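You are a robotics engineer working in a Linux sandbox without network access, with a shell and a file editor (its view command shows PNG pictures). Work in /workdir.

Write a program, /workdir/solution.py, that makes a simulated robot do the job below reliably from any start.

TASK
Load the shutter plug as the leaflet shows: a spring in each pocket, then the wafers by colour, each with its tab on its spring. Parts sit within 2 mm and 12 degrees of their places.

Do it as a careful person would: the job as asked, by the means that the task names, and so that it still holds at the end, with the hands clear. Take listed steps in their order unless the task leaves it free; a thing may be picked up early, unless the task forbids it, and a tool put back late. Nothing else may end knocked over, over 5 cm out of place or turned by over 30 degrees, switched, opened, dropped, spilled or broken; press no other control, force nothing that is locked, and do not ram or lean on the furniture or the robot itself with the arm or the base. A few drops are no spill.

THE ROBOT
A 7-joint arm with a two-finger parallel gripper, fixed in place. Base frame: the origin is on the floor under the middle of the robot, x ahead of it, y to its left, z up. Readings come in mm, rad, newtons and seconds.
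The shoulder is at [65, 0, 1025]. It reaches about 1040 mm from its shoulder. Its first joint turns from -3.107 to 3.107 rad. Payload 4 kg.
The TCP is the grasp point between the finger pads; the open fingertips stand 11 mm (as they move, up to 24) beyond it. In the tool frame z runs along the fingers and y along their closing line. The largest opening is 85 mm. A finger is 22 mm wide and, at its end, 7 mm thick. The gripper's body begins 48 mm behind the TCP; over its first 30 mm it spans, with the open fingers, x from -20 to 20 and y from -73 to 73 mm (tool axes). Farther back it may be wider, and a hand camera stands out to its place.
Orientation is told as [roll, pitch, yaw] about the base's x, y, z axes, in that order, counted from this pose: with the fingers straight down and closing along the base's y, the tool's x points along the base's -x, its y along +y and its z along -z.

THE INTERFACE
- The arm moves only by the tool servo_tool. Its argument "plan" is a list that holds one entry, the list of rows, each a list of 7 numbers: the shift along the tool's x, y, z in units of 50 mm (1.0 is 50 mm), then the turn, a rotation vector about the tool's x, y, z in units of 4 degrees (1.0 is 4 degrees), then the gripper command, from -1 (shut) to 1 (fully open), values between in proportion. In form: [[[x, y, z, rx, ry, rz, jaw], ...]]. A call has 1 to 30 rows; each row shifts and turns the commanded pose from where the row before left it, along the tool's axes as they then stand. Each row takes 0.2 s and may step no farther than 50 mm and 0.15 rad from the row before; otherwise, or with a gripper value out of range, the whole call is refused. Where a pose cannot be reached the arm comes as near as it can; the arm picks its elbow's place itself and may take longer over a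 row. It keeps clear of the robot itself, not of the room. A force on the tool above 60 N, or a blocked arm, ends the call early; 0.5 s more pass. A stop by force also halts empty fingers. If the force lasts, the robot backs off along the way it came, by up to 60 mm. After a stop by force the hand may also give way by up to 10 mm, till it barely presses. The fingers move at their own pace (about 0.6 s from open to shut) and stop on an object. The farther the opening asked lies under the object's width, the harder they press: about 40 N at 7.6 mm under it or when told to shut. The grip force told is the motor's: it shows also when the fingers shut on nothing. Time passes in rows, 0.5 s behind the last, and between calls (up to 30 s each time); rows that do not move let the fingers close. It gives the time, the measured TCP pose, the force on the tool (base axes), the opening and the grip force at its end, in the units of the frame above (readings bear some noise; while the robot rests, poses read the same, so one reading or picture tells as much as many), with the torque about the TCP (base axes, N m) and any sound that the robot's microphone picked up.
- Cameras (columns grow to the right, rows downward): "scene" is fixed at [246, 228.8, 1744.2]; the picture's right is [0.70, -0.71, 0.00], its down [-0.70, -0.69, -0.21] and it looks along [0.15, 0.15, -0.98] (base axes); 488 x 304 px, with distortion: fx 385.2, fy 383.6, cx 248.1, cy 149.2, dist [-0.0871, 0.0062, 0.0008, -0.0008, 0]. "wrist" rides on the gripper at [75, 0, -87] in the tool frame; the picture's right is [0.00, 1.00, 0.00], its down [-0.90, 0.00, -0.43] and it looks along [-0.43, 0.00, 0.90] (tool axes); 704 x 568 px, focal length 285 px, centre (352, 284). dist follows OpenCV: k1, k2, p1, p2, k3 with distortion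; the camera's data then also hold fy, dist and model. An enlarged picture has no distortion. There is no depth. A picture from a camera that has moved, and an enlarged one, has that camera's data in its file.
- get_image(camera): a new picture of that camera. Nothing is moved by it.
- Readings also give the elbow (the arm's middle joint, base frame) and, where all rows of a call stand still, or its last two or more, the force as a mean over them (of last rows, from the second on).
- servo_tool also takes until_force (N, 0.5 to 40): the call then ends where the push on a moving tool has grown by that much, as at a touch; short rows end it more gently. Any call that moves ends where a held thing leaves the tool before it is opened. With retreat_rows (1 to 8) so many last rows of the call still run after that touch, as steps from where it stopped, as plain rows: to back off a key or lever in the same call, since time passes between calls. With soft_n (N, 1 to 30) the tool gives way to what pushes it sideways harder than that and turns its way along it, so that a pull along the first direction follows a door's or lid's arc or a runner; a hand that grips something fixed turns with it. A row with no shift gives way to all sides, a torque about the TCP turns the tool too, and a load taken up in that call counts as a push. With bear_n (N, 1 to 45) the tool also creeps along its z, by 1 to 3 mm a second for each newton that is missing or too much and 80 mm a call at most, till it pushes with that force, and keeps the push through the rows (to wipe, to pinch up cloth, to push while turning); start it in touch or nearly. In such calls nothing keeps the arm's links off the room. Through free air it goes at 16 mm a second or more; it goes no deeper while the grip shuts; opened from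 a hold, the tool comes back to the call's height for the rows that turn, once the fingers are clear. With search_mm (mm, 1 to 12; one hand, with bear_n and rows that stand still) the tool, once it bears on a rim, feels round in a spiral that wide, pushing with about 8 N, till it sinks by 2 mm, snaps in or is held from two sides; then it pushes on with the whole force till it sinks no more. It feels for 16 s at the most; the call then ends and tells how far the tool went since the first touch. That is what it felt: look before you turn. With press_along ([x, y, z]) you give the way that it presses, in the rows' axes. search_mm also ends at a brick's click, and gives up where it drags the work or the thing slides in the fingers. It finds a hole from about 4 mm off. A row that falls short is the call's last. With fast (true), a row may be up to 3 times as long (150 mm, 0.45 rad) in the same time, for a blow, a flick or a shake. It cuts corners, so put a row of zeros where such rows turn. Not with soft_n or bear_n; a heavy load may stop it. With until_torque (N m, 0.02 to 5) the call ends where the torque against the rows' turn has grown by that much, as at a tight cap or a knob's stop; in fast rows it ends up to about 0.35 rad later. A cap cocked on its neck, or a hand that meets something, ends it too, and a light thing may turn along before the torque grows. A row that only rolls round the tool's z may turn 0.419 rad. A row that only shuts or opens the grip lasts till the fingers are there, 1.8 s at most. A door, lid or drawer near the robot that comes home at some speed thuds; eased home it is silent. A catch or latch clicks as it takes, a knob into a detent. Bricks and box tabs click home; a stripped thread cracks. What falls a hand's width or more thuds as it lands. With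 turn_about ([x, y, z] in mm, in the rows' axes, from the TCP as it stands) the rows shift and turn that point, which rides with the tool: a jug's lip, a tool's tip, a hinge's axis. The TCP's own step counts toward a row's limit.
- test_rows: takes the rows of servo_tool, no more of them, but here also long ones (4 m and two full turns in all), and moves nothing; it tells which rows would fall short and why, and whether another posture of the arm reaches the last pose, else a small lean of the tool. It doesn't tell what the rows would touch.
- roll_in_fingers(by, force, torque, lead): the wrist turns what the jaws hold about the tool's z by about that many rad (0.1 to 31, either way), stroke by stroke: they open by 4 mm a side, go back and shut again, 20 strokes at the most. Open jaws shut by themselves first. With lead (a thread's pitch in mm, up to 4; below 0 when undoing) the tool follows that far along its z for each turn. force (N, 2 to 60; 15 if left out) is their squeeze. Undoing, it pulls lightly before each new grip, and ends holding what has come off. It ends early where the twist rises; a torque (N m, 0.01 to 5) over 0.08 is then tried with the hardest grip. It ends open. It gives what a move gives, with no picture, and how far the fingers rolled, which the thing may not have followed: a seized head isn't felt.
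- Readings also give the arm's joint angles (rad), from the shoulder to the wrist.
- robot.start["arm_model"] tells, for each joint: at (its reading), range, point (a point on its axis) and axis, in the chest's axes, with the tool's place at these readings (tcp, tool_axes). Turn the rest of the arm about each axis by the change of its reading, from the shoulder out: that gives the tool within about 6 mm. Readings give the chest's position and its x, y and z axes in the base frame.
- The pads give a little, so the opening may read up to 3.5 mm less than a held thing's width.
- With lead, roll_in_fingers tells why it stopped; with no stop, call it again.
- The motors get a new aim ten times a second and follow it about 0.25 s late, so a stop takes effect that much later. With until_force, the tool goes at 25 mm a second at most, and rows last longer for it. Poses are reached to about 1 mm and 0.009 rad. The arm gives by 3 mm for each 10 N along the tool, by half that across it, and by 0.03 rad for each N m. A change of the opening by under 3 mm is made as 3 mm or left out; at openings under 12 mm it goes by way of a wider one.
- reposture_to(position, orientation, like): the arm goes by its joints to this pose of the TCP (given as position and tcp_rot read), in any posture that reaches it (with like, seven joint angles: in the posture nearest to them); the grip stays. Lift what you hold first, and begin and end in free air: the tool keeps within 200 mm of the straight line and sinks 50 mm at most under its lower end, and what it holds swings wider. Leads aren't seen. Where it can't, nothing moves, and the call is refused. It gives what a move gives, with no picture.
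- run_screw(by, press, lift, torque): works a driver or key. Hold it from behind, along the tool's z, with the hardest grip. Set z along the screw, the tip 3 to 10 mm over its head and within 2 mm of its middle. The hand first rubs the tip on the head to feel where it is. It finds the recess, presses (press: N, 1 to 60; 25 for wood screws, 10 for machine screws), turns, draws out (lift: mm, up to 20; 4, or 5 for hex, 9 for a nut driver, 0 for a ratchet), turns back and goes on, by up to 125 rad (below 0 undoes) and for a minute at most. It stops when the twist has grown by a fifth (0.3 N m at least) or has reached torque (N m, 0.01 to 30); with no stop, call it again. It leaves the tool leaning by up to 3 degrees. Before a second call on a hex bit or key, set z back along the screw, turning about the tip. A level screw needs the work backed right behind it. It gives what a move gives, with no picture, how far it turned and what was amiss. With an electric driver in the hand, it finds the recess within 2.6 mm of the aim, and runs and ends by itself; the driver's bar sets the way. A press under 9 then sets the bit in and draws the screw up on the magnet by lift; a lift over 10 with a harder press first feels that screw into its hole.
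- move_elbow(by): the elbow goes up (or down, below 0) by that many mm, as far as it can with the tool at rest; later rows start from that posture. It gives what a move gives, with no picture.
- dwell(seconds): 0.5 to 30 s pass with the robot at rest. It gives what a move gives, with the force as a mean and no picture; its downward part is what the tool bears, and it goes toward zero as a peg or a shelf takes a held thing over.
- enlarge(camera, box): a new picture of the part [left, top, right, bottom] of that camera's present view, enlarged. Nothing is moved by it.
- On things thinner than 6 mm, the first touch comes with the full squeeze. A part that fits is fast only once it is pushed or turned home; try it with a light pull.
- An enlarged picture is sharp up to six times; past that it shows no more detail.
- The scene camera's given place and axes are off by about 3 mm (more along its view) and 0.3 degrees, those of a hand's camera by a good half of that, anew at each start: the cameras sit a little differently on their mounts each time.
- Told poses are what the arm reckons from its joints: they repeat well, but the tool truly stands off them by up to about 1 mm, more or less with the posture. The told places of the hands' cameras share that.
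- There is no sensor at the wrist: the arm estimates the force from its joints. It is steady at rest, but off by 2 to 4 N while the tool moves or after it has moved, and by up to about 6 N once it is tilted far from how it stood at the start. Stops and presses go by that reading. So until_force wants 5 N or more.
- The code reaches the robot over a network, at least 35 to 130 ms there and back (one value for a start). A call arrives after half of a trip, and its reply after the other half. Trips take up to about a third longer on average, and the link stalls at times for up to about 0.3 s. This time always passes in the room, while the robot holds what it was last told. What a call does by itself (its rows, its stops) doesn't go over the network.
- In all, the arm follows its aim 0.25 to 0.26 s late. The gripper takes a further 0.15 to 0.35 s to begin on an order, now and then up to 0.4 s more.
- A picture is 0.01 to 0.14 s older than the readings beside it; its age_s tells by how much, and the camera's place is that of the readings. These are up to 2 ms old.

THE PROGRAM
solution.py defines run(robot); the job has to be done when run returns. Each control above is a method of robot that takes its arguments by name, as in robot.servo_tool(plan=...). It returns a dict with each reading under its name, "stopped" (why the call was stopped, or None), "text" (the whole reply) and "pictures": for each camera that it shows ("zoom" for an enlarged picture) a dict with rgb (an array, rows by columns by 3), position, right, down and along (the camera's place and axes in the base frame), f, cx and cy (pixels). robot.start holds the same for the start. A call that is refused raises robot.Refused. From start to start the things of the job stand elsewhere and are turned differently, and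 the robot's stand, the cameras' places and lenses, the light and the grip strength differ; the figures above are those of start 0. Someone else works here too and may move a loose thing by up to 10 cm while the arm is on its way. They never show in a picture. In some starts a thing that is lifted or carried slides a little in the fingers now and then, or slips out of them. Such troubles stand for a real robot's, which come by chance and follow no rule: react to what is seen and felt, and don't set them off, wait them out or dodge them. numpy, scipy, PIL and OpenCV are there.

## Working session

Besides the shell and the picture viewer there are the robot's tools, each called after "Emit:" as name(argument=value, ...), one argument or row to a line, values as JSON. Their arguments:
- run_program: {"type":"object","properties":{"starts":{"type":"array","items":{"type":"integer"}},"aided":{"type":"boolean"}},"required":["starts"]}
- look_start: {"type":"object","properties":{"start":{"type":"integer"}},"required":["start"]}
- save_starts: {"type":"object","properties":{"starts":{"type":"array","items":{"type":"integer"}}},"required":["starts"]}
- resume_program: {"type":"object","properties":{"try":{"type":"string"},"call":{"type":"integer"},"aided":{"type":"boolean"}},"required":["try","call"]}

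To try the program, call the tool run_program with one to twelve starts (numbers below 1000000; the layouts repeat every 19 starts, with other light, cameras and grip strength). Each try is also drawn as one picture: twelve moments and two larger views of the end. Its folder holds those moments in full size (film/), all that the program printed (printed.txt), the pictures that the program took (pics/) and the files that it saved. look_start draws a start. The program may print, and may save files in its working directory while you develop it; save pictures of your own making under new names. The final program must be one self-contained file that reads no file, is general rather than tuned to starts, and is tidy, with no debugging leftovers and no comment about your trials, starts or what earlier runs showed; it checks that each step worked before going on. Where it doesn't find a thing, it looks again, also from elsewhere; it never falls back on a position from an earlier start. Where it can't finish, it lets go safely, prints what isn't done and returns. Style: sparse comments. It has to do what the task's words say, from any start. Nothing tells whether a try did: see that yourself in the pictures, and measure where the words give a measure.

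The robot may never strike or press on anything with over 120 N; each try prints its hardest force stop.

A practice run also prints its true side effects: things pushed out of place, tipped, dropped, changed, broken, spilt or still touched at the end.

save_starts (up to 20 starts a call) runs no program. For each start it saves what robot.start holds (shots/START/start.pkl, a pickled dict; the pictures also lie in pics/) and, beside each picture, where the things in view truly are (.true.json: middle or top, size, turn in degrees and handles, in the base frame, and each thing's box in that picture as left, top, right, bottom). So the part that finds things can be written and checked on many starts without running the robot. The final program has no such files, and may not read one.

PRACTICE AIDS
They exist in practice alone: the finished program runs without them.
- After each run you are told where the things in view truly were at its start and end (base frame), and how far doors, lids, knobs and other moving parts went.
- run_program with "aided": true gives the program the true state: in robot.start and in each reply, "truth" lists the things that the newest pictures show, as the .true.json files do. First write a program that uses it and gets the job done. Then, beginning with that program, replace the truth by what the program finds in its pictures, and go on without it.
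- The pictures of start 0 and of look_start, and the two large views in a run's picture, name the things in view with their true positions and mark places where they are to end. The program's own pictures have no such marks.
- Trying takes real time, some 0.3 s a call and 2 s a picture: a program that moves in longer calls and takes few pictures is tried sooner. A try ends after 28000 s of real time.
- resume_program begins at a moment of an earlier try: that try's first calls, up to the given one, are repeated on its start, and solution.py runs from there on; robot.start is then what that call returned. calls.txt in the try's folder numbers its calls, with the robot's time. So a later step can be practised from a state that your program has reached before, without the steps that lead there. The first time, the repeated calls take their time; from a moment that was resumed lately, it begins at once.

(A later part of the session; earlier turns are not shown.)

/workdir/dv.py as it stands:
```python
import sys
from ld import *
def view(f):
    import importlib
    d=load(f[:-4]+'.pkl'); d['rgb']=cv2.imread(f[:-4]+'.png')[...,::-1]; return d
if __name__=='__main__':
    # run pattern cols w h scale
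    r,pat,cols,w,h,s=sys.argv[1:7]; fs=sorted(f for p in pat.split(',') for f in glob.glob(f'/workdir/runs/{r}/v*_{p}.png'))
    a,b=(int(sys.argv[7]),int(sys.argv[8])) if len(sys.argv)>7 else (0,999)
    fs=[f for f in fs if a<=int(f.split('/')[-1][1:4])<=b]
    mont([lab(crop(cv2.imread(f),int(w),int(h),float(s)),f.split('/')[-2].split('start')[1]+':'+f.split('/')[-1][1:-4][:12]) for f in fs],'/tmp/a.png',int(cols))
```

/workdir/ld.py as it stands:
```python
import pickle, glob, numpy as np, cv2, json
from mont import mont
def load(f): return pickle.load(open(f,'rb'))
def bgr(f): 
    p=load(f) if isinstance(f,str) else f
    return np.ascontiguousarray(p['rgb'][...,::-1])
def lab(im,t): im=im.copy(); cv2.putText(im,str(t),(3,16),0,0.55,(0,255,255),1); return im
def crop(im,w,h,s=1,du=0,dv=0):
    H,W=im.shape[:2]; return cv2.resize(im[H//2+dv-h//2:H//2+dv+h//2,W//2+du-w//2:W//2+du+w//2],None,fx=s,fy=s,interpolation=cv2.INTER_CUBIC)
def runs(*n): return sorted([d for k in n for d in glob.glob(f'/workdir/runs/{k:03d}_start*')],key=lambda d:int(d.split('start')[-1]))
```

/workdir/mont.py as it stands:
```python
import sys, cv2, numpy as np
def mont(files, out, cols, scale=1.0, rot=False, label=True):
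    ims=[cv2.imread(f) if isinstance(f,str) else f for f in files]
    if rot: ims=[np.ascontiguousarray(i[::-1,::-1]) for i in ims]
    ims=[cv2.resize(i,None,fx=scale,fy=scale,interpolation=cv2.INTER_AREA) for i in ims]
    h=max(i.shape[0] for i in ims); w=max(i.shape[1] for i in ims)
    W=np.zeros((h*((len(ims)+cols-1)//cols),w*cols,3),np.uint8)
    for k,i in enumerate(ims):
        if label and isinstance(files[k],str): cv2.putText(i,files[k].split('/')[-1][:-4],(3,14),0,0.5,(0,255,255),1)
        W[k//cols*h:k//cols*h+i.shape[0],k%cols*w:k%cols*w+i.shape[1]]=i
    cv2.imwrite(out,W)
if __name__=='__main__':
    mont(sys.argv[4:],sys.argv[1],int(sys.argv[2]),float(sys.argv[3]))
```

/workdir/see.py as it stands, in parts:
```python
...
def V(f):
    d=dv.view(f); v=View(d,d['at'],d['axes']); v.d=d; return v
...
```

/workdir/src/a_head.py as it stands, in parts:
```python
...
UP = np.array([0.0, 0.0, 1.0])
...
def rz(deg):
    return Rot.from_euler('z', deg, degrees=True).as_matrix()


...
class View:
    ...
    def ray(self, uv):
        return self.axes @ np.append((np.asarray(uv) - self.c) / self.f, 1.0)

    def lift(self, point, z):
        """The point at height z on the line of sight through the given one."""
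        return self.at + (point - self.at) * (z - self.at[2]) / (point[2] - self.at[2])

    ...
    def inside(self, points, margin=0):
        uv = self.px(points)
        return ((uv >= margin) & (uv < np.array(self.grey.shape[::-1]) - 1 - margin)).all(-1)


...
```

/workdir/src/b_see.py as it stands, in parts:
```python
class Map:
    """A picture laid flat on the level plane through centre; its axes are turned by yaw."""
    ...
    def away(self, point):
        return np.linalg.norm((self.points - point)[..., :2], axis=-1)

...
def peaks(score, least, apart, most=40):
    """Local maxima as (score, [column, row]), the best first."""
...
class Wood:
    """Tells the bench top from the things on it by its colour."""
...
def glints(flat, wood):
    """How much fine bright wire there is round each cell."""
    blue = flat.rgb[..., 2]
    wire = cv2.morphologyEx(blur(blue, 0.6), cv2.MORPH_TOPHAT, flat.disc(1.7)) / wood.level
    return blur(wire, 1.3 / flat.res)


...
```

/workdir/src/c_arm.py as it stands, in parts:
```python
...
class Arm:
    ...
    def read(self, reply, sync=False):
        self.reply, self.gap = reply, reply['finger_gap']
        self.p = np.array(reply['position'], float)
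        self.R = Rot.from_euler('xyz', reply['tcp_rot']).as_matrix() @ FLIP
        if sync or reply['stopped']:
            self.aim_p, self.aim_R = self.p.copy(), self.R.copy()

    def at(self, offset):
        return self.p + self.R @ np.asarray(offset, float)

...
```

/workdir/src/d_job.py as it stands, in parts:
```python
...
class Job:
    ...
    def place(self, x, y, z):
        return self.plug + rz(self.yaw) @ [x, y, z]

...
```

```bash
cd /workdir && tail -75 runs/026_start13/log.txt | cut -c1-190; python3 dv.py '026_start13' wheld,wrel,wcheck,wblock,pre 4 704 568 0.66
```

```text
      [v039_wheld t=324.6]
follow [-0.06 -0.04  0.01] 0.7555555555555555
slot 0 0 0 [-16.1   -0.05  18.09]
lower 4 -0.4 [409.1 397.4 823.2] [0.1, -1.0, 0.7]
lower 3 -0.3 [409.  397.6 820.3] [-1.4, -0.6, 0.8]
lower 3 -0.2 [409.2 397.6 817.4] [-0.1, -1.4, 0.9]
lower 3 -0.2 [409.4 397.8 814.4] [-0.1, -0.3, 0.5]
release [-15.96   0.23   4.89]
      [v040_wrel t=338.8]
      [v041_wcheck t=342.6]
lower 3 -0.0 [408.7 398.1 827.3] [-0.9, -1.5, -0.5]
lower 3 0.0 [409.1 397.8 824.3] [-0.2, -1.4, 1.7]
lower 3 0.2 [408.9 397.7 821.5] [0.4, -0.7, 0.0]
lower 3 0.1 [409.4 398.1 818.4] [-1.0, -0.4, 0.1]
lower 3 0.2 [408.8 397.4 815.5] [-0.2, -1.2, 1.8]
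lower 1 0.3 [408.9 397.4 814.6] [-0.4, -1.3, 1.7]
lower 1 0.3 [408.7 397.6 813.6] [0.1, -0.7, 2.1]
pressed 1.0437722453167453
      [v042_slots t=356.1]
tabs [1.62 0.46 0.43 0.44 0.48 0.44]
      [v043_wafer t=358.8]
wafer 0 (array([549.42, 316.48, 773.54]), -76.21708658529356, 1, 'brass', {'score': 0.3382411003112793, 'share': 0.8194444444444444, 'top': array([155.67, 127.44,  50.04], dtype=float32), 'n
      [v044_pre t=365.6]
side [-0.07  0.25  0.  ] 0.8690476190476191
lower 8 0.3 [553.5 317.5 793.2] [0.5, -2.3, 0.9]
lower 8 0.5 [553.6 317.9 785.4] [-0.8, -1.3, 0.2]
held [ 4.33 -0.   33.86] 1.9
      [v045_wheld t=388.0]
follow [-0.04  0.02  0.01] 0.905511811023622
slot 1 0 0 [-10.01  -0.03  18.08]
lower 4 -0.8 [413.  393.5 822.7] [-0.2, -0.2, 0.3]
lower 3 -0.1 [413.2 393.6 820.4] [-0.6, -0.5, 0.0]
lower 3 -0.2 [413.2 393.7 817.3] [-1.1, -0.8, 0.7]
lower 3 -0.5 [413.  393.1 814. ] [-0.4, -0.9, 1.7]
release [-9.8  -0.24  4.58]
      [v046_wrel t=402.2]
      [v047_wcheck t=406.2]
lower 3 -0.1 [413.3 393.9 827.1] [-1.0, -1.2, 1.2]
lower 3 -0.4 [413.1 393.3 823.8] [0.8, -1.6, 1.0]
lower 3 -0.3 [413.1 393.3 820.9] [-0.3, -2.0, 1.3]
lower 3 0.7 [413.2 393.6 818.9] [-0.9, -2.3, 2.0]
lower 3 0.1 [413.2 393.7 815.3] [-0.2, -1.9, 1.0]
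lower 1 0.1 [413.3 393.6 814.3] [-2.1, -2.2, 0.7]
lower 1 0.1 [413.2 393.4 813.3] [-0.9, -1.7, 0.6]
pressed 0.7437242453567023
      [v048_slots t=419.7]
tabs [1.57 1.26 0.4  0.42 0.39 0.4 ]
      [v049_wafer t=422.4]
wafer 2 (array([563.03, 262.15, 773.54]), -75.98125220498116, 1, 'steel', {'score': 0.344060480594635, 'share': 0.8055555555555556, 'top': array([125.88, 136.05, 138.69], dtype=float32), 'ne
      [v050_pre t=424.3]
side [-0.17 -0.22  0.  ] 0.8928571428571429
lower 8 -0.3 [559.3 260.9 793.4] [-0.7, -0.5, 2.3]
lower 8 -0.4 [559.6 260.9 785.3] [-1.9, -3.1, 0.6]
held [ 3.6  -0.   33.74] 1.9
      [v051_wheld t=443.5]
follow [-0.15  0.14 -0.  ] 0.8476190476190476
slot 2 0 0 [-3.32  0.01 17.09]
lower 4 0.0 [418.  389.7 822.4] [-1.1, -1.6, 1.3]
lower 3 0.1 [418.4 389.3 819.5] [-0.5, -0.7, 0.5]
lower 3 0.1 [418.6 389.6 816.5] [-0.6, -2.0, -1.6]
lower 3 1.0 [418.7 389.7 814.4] [0.7, -1.2, 3.0]
release [-3.25  0.57  5.1 ]
      [v052_wrel t=455.1]
      [v053_wcheck t=459.1]
lower 3 0.3 [419.1 389.7 826. ] [-0.9, -1.8, 0.6]
lower 3 0.2 [418.1 388.8 822.9] [-0.2, -2.9, 0.5]
lower 3 2.7 [419.3 390.  822.4] [-0.6, -2.0, 4.7]
stuck 9.843808245013747
lower 3 2.3 [419.2 389.8 822.5] [-1.3, -1.6, 4.0]
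stuck 9.94380824501377
lower 3 2.5 [419.1 390.1 822.3] [-0.3, -2.7, 3.8]
stuck 9.743808245013724
pressed 10.243616245653698
Not done: a wafer sticks in its slot
real time 308.51785922050476
```

View /tmp/a.png

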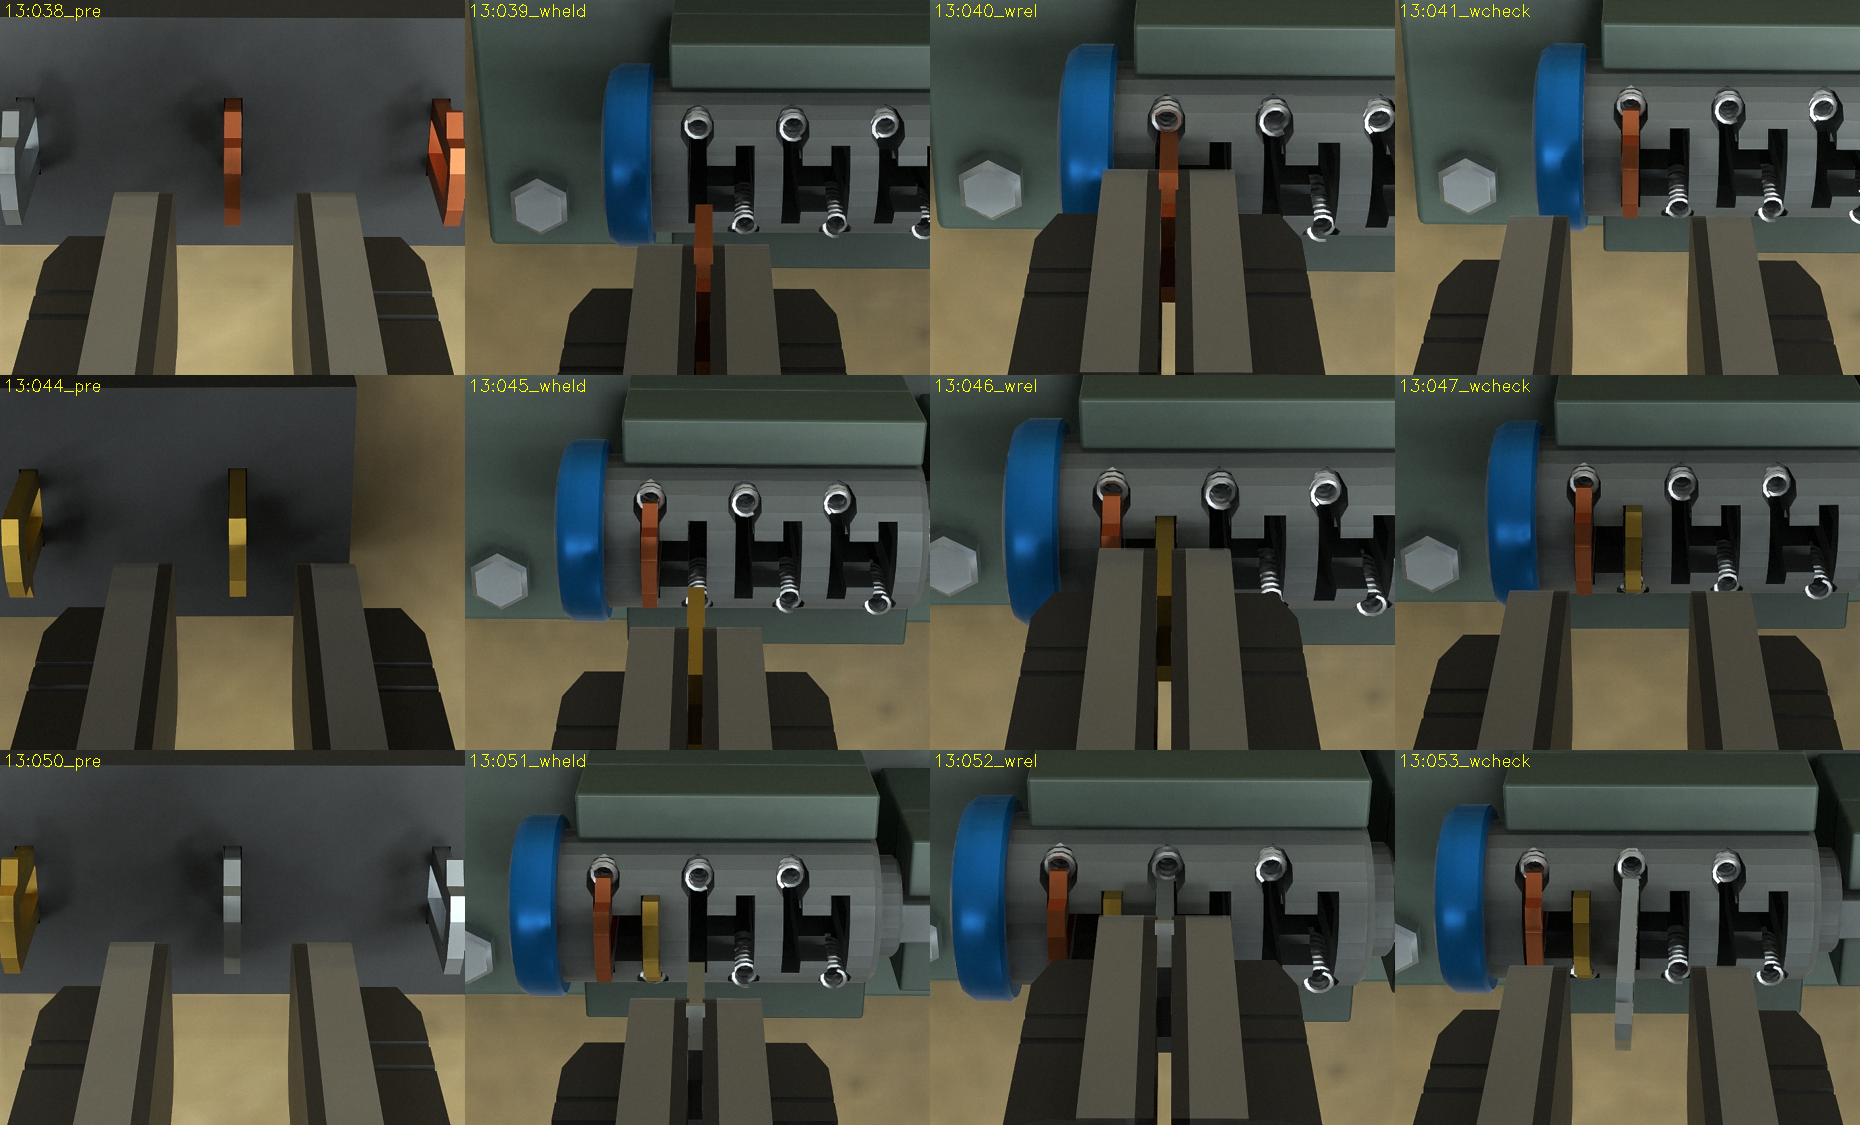

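```bash
cd /workdir && grep -vE "^(lower|drawn|slot|release|follow|touch)" runs/026_start11/log.txt | cut -c1-150 | head -120; ls shots | head -30
```

```text
mount [ 76.73  -1.79 -89.14] 1.0
      [v001_find_plug t=7.5]
      [v002_find_plug t=7.5]
plug [220.03 -21.94 774.07] 167.25435931185217 0.18018018018018017
      [v003_find_plug t=7.5]
plug [253.14 -14.6  740.84] 109.91506728984484 0.21031746031746032
      [v004_find_plug t=7.5]
plug [321.25  19.58 775.12] 120.65111737354796 0.2
      [v005_find_plug t=7.5]
plug [382.05   8.43 793.7 ] -28.99646344225964 0.15350877192982457
      [v006_find_plug t=10.8]
      [v007_find_plug t=10.8]
plug [349.43 122.61 814.2 ] -71.81052908701513 0.20634920634920634
      [v008_find_plug t=10.8]
plug [330.53  73.41 773.18] -70.53953667636021 0.1746031746031746
      [v009_find_plug t=10.8]
plug [400.99 151.8  768.1 ] -25.596330474692174 0.12698412698412698
      [v010_find_plug t=10.8]
plug [423.41 388.74 773.35] -44.95193210767528 0.9470404984423676
      [v011_over t=14.1]
      [v012_plug t=20.0]
fit (array([424.1 , 389.62, 776.15]), -45.00431771593307, 0.9453551912568307)
      [v013_plug t=21.5]
fit (array([424.15, 389.66, 776.21]), -45.01379240200664, 0.9344262295081968)
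      [v014_check t=23.4]
pockets 1.0 [-0.66 -0.75 -0.62 -0.75 -0.61 -0.82] [ 0.03  0.01  0.03  0.04  0.06 -0.08]
      [v015_tile t=27.6]
spot 0.23 [-159.18  -62.52  -28.  ]
spot 0.22 [-67.95 -44.54 -28.  ]
spot 0.2 [-196.75  -59.96  -28.  ]
spot 0.19 [-145.67   48.09  -28.  ]
      [v016_sight t=30.3]
ring [269.45 458.33 750.38] 0.69 coil [272.77 457.71 742.18] 168 0.04
grip 4 248.99094494103014 0.0
held [ 6.7  -0.   30.42] 4.1
      [v017_held t=53.0]
      [v018_check t=70.0]
pockets 1.0 [ 0.23 -0.77 -0.61 -0.83 -0.55 -0.74] [ 0.22 -0.05  0.03  0.05  0.03 -0.16]
      [v019_sight t=74.3]
ring [345.55 406.68 750.38] 0.76 coil [345.49 409.95 742.18] 90 0.038
grip 4 281.99094494103014 0.0
held [ 7.24 -0.   30.71] 4.1
      [v020_held t=91.9]
      [v021_check t=105.2]
pockets 1.0 [ 0.18 -0.76  0.21 -0.8  -0.53 -0.81] [ 0.2   0.02  0.54  0.05  0.06 -0.12]
      [v022_sight t=109.6]
ring [244.86 485.83 750.38] 0.79 coil [244.87 488.94 742.18] 90 0.039
grip 4 239.99094494103014 0.0
held [ 7.78 -0.   29.9 ] 4.1
      [v023_held t=132.1]
      [v024_check t=151.7]
pockets 0.9972677595628415 [ 0.21 -0.76  0.18 -0.77  0.26 -0.81] [ 0.27 -0.02  0.57  0.02  0.67 -0.09]
      [v025_sight t=156.0]
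ring [354.51 526.25 750.38] 0.81 coil [353.65 523.2  742.18] 75 0.04
grip 4 -45.00905505896985 0.0
held [ 7.05 -0.   30.2 ] 4.1
      [v026_held t=174.2]
      [v027_check t=192.5]
pockets 0.9972677595628415 [ 0.16  0.15  0.17 -0.78  0.2  -0.81] [ 0.31  0.53  0.59  0.05  0.64 -0.1 ]
      [v028_tile t=196.7]
spot 0.24 [-254.04   27.31  -28.  ]
      [v029_sight t=198.8]
ring [264.72 587.77 750.38] 0.82 coil [264.71 584.58 742.18] 90 0.04
grip 4 -45.00905505896985 0.0
held [ 7.53 -0.   30.02] 4.1
      [v030_held t=217.3]
      [v031_check t=235.7]
pockets 0.9972677595628415 [ 0.19  0.24  0.2   0.24  0.19 -0.79] [ 0.29  0.54  0.6   0.66  0.4  -0.12]
      [v032_tile t=240.3]
      [v033_tile t=242.4]
      [v034_tile t=244.3]
spot 0.16 [ -77.19 -240.07  -28.  ]
spot 0.07 [-125.72 -266.21  -28.  ]
      [v035_sight t=246.7]
ring [199.47 285.05 750.38] -0.0 coil [208.51 276.58 742.18] 138 0.004
   STOP 248.4 stopped in row 2: the arm was blocked (arm near the robot's body); the commanded pose is now the measured one [135.9, 223.0, 841.4] 14.1
MISSED stopped in row 2: the arm was blocked (arm near the robot's body); the commanded pose is now the measured one [135.9 223.  841.4] 14.1
      [v036_missed t=249.6]
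      [v037_tile t=251.4]
      [v038_check t=256.1]
pockets 0.9972677595628415 [ 0.21  0.3   0.2   0.21  0.23 -0.8 ] [ 0.33  0.48  0.62  0.67  0.41 -0.08]
      [v039_tile t=260.3]
spot 0.16 [ 130.36 -174.55  -28.  ]
spot 0.1 [  40.07 -238.74  -28.  ]
spot 0.05 [  -9.86 -265.34  -28.  ]
      [v040_sight t=262.7]
ring [388.38 174.91 750.38] -0.11 coil [387.93 174.62 742.18] 72 0.018
      [v041_sight t=264.7]
ring [292.35 199.31 750.38] -0.0 coil [282.9  201.5  742.18] 132 0.003
astray [191.4 149.  841.7] [176.83 153.31 841.  ] [-0.058, 0.384, -1.121, 2.531, 0.702, 0.55, -0.874] [0.2, -2.8, 0.2]
MISSED the arm did not get there [206.1 145.1 841.9] 14.1
astray [220.1 141.1 866.8] [206.11 145.11 866.9 ] [-0.328, 0.367, -1.283, 2.445, 0.583, 0.674, -0.627] [-0.8, -1.0, 0.0]
Not done: the arm did not get there
astray [250.1 133.2 967.4] [235.24 137.2  966.9 ] [-0.92, 0.365, -1.84, 2.187, 0.398, 1.091, -0.347] [-1.1, 0.1, -1.3]
Traceback (most recent call last):
  File "solution.py", line 1124, in run
    try: _run(robot)
         ~~~~^^^^^^^
  File "solution.py", line 1099, in run
    job.arm.go(job.arm.p + 100 * UP)
    ~~~~~~~~~~^^^^^^^^^^^^^^^^^^^^^^
  File "solution.py", line 527, in go
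    raise Missed('the arm did not get there')
<run_path>.Missed: the arm did not get there
real time 176.03270602226257
0
1
10
11
12
13
14
15
16
17
18
2
3
4
5
6
7
8
9
```

View /workdir/runs/026_start11/film.png

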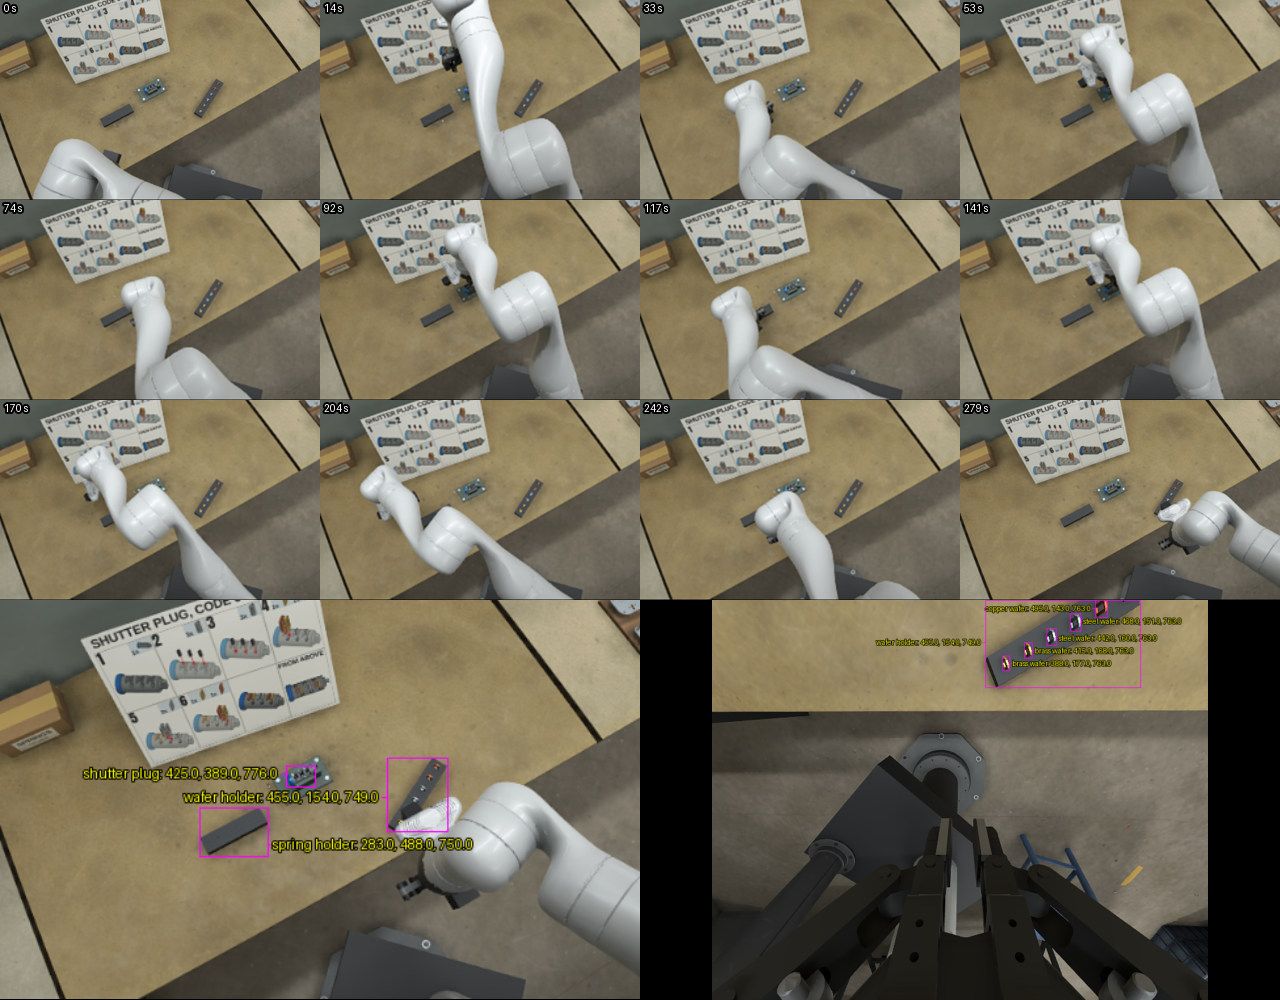

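```bash
cd /workdir && ls shots/11 shots/11/pics; python3 - <<'E'
import json,glob,numpy as np
for s in range(19):
    things={}
    for f in glob.glob(f'shots/{s}/pics/*.true.json'):
        d=json.load(open(f))
        if s==11: print(json.dumps(d)[:1800])
E
python3 dv.py '026_start11' tile 2 704 568 1.3 15 32
```

```text
shots/11:
pics
start.pkl

shots/11/pics:
000_scene.json
000_scene.png
000_scene.true.json
000_wrist.json
000_wrist.png
000_wrist.true.json
{"time_s": 0.0, "things": [{"name": "copper wafer", "centre": [522.0, 134.0, 763.0], "size": [2.0, 14.0, 22.0], "yaw": -18.0, "tilt": 0, "foot_top_z": [752.0, 774.0], "box": [235, 419, 243, 427]}, {"name": "spring holder", "centre": [283.0, 488.0, 750.0], "size": [132.0, 36.0, 20.0], "yaw": -45.0, "tilt": 0, "foot_top_z": [740.0, 759.0], "box": [387, 288, 461, 351]}]}
{"time_s": 0.0, "things": [{"name": "copper wafer", "centre": [522.0, 134.0, 763.0], "size": [2.0, 14.0, 22.0], "yaw": -18.0, "tilt": 0, "foot_top_z": [752.0, 774.0]}, {"name": "spring holder", "centre": [283.0, 488.0, 750.0], "size": [132.0, 36.0, 20.0], "yaw": -45.0, "tilt": 0, "foot_top_z": [740.0, 759.0], "box": [152, 158, 204, 195]}]}
```

View /tmp/a.png

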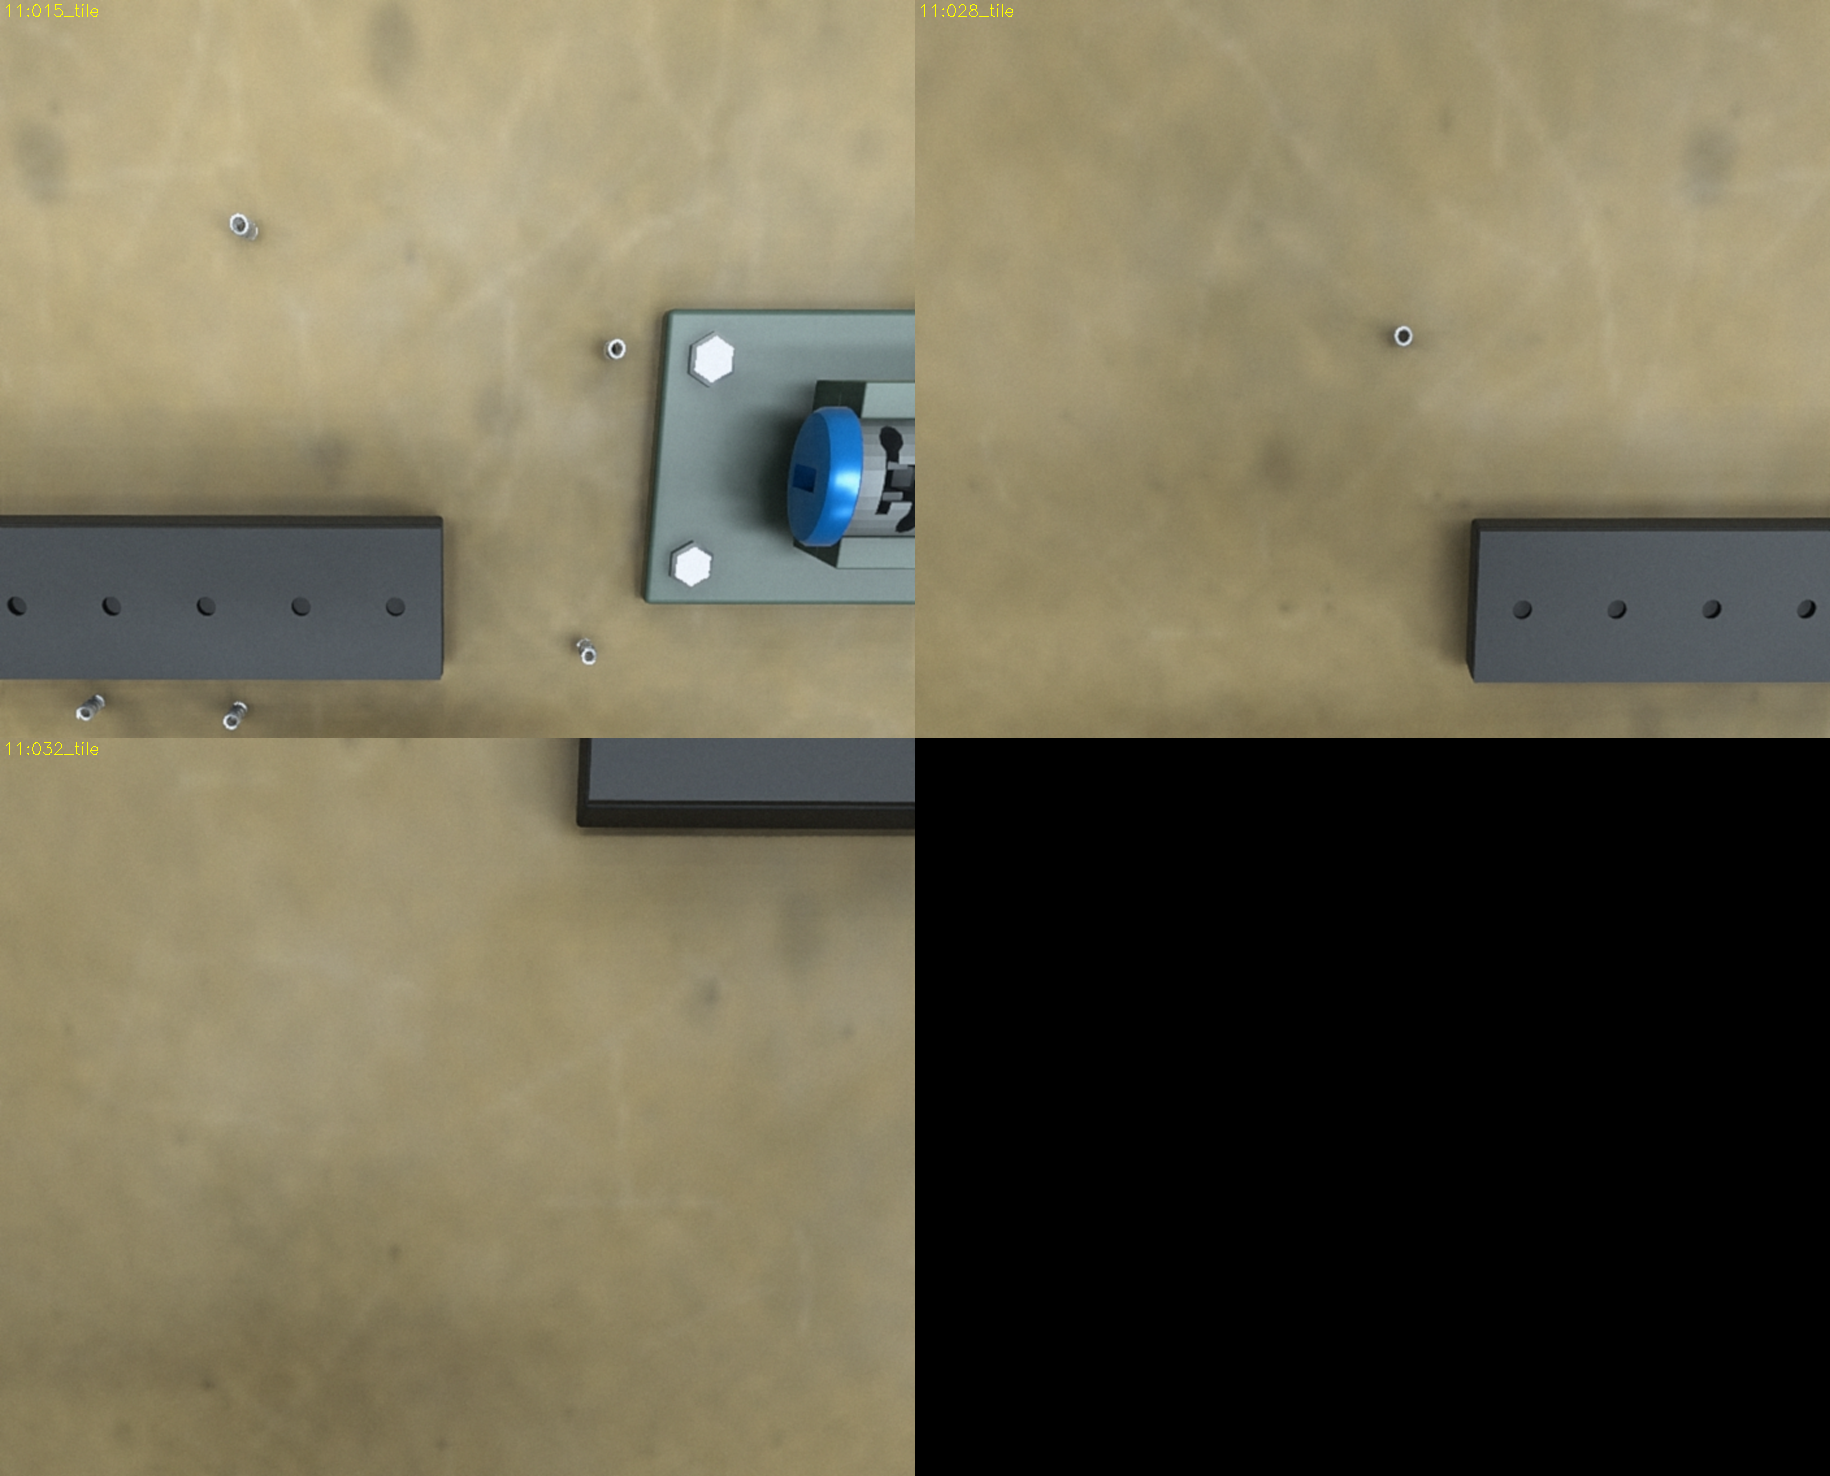

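```bash
cd /workdir && cat see.py ld.py; python3 - <<'E'
import glob,cv2
from ld import *
fs=[sorted(glob.glob(d+'/v*_over.png'))[0] for d in sorted(glob.glob('runs/02[46]_start*'))]
mont([lab(cv2.resize(cv2.imread(f),None,fx=.66,fy=.66),f[5:22]) for f in fs],'/tmp/a.png',4)
E
```

```text
import glob, numpy as np
exec(open('/workdir/src/a_head.py').read()+open('/workdir/src/b_see.py').read())
from ld import *
import dv
def V(f):
    d=dv.view(f); v=View(d,d['at'],d['axes']); v.d=d; return v
def mid(v,z): return v.lift(v.at+v.ray([352,284]),z)
np.set_printoptions(suppress=True,precision=2,linewidth=200,legacy='1.25')
import pickle, glob, numpy as np, cv2, json
from mont import mont
def load(f): return pickle.load(open(f,'rb'))
def bgr(f): 
    p=load(f) if isinstance(f,str) else f
    return np.ascontiguousarray(p['rgb'][...,::-1])
def lab(im,t): im=im.copy(); cv2.putText(im,str(t),(3,16),0,0.55,(0,255,255),1); return im
def crop(im,w,h,s=1,du=0,dv=0):
    H,W=im.shape[:2]; return cv2.resize(im[H//2+dv-h//2:H//2+dv+h//2,W//2+du-w//2:W//2+du+w//2],None,fx=s,fy=s,interpolation=cv2.INTER_CUBIC)
def runs(*n): return sorted([d for k in n for d in glob.glob(f'/workdir/runs/{k:03d}_start*')],key=lambda d:int(d.split('start')[-1]))
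```

View /tmp/a.png

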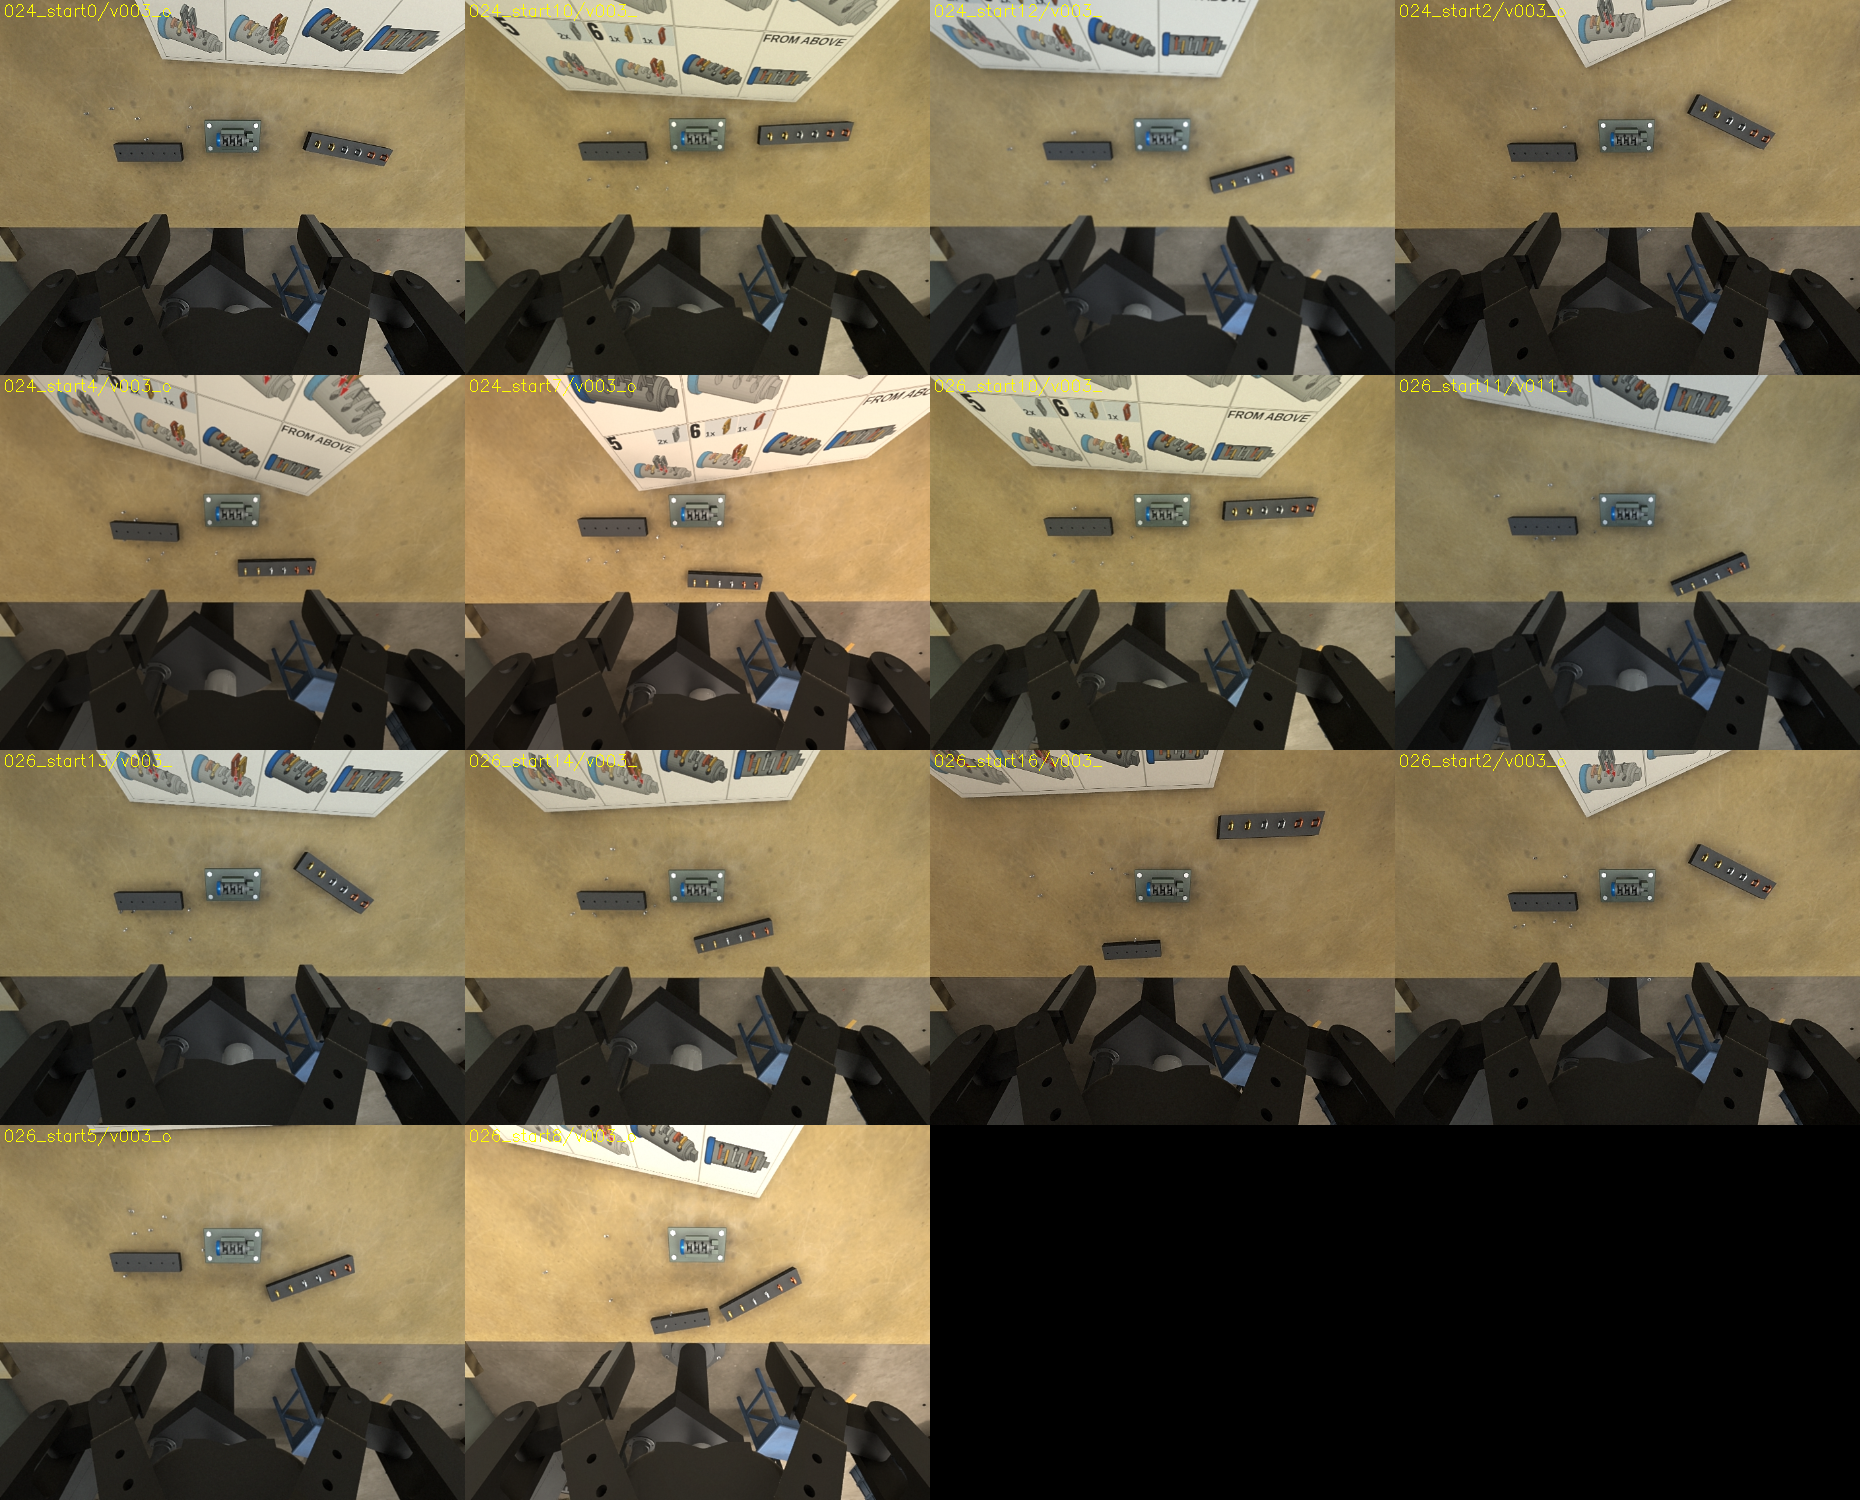

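```bash
cd /workdir && cat > /tmp/t1.py <<'E'
from see import *
d='runs/026_start11'
v=V(glob.glob(d+'/v011_over.png')[0]); plug=np.array([424.1,389.6,776.2]); yaw=-45
flat=Map(v,plug-36*UP,yaw,(420,260),1.5)
wood=Wood(flat.rgb[flat.away(plug+rz(yaw)@[0,-60,0])<130]); print(wood.warm,wood.level)
view=V(d+'/v015_tile.png'); bench=740.2
middle = view.lift(view.at + view.ray(np.array(view.grey.shape[::-1]) / 2), bench + 8)
flat = Map(view, middle, 0, 0.68 * (view.at[2] - bench) * 704 / view.f[0], 0.33)
paper, other = wood.paper(flat), wood.other(flat)
for score, cell in peaks(glints(flat, wood) * view.inside(flat.points, 8), 0.04, 10 / flat.res, 25):
    near = (flat.away(flat.place(cell)) < 35) & flat.seen
    print(round(score,2),(flat.place(cell)-plug)@rz(yaw),paper[near].mean(),other[near].mean())
cv2.imwrite('/tmp/a.png',np.hstack([flat.rgb[...,::-1],np.dstack([paper,other,other])*255]))
E
python3 -c "exec(open('/tmp/t1.py').read())"
```

```text
0.36058974 113.16406
0.26 [-65.16  24.59 -28.  ] 0.1626623652262501 0.20961032345699976
0.23 [-159.44  -62.22  -28.  ] 0.007300730073007301 0.5308530853085308
0.22 [-67.96 -44.48 -28.  ] 0.05012136718493735 0.07665813816177917
0.2 [-196.77  -59.88  -28.  ] 0.005967751190681127 0.5615424341538992
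0.19 [-145.67   48.16  -28.  ] 0.004273141466451595 0.004216543566233692
0.08 [  2.04  -6.68 -28.  ] 0.3524973225586603 0.8749391490604614[ WARN:0@0.960] global loadsave.cpp:1063 imwrite_ Unsupported depth image for selected encoder is fallbacked to CV_8U.
```

View /tmp/a.png

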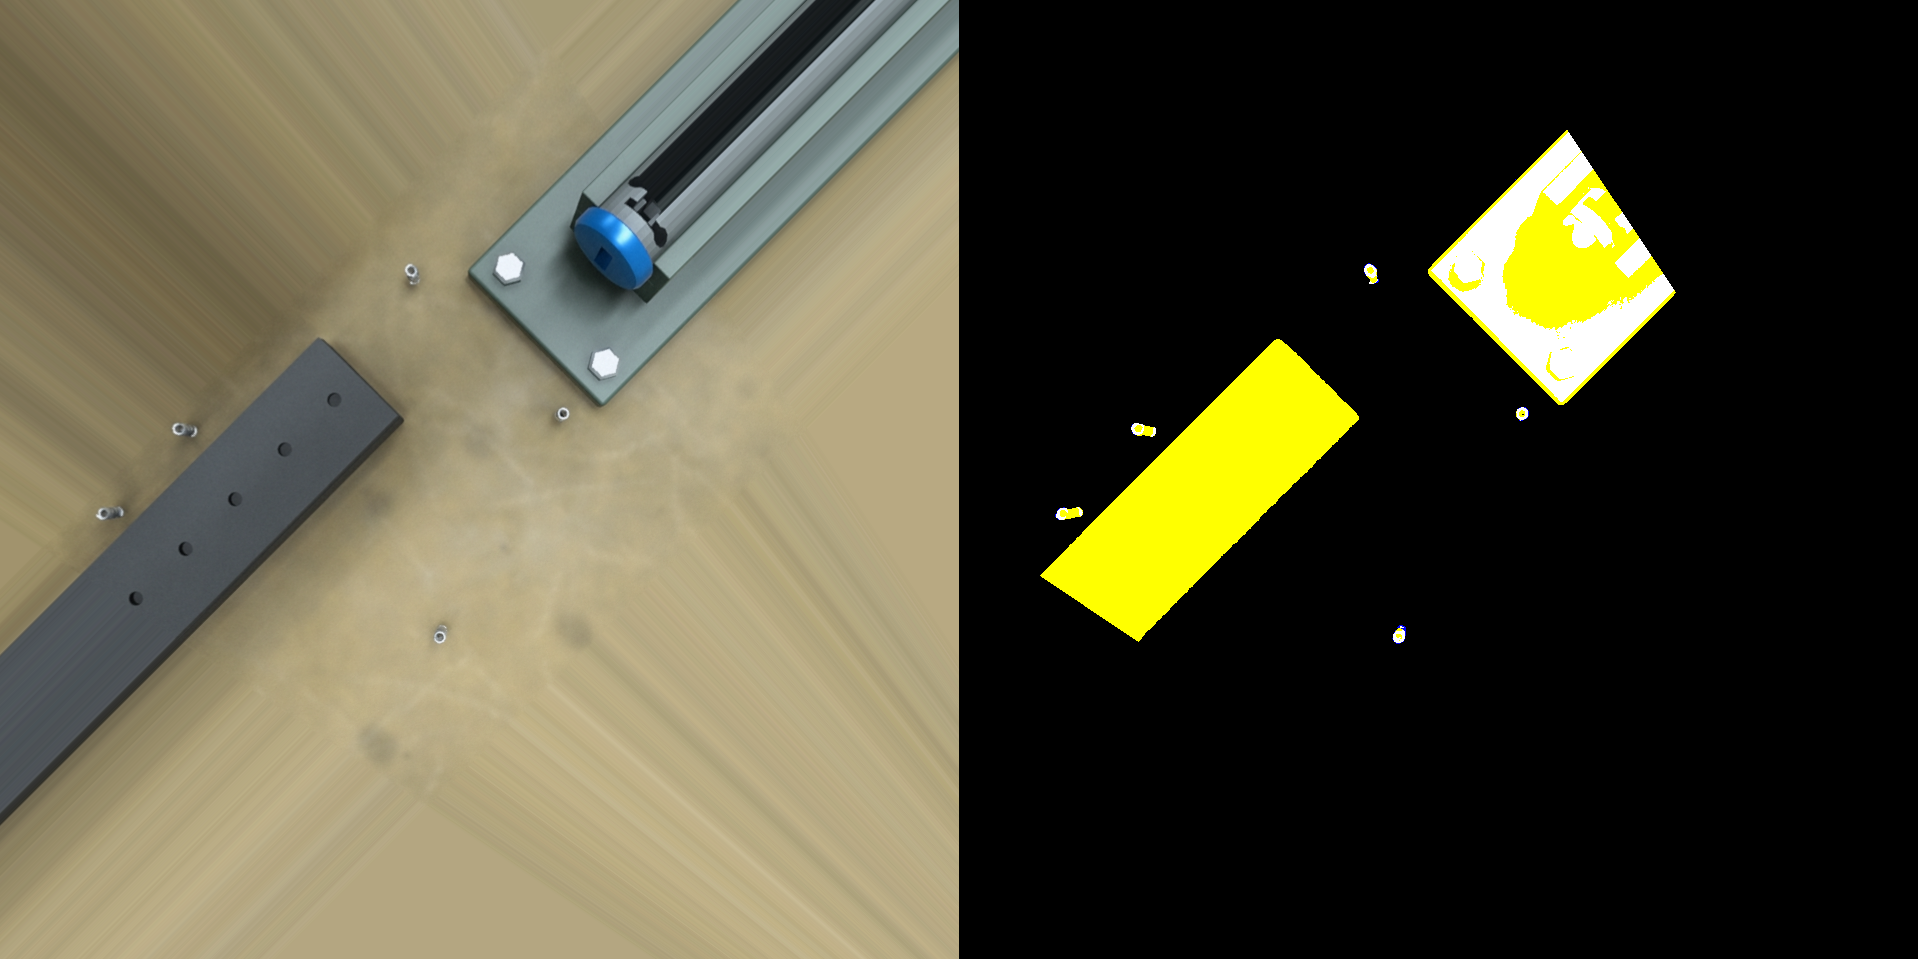

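```bash
cd /workdir && for d in runs/*; do f=$d/log.txt; [ -f $f ] || f=$d/printed.txt; n=$(grep -c "^held" $f); s=$(grep -n "STOP.*left the tool" $f | cut -d: -f1 | tr '\n' ' '); out=""; for l in $s; do k=$(head -$l $f | grep -c "^held"); g=$(head -$l $f | grep -E "^(held|corner held|flat held)" | tail -1 | awk '{print $1,$NF}'); out="$out [#$k $g]"; done; [ "$n" -gt 0 ] && echo "${d##*/} lifts=$n $out"; done
```

```text
019_start10 lifts=12 
020_start10 lifts=12  [#8 held 2.0] [#10 held 2.0] [#11 held 2.0] [#12 held 2.0]
024_start0 lifts=12 
024_start10 lifts=6  [#5 held 4.0]
024_start12 lifts=6 
024_start2 lifts=6  [#6 held 4.0]
024_start4 lifts=12 
024_start7 lifts=12 
025_start0 lifts=3  [#3 corner 3.9]
025_start7 lifts=1 
026_start10 lifts=6  [#4 held 4.0]
026_start11 lifts=5 
026_start13 lifts=9 
026_start14 lifts=5 
026_start16 lifts=12  [#5 corner 4.0]
026_start2 lifts=10 
026_start5 lifts=16 
026_start8 lifts=14 grep: runs/001_start0/printed.txt: No such file or directory
grep: runs/001_start0/printed.txt: No such file or directory
bash: [: : integer expected
```

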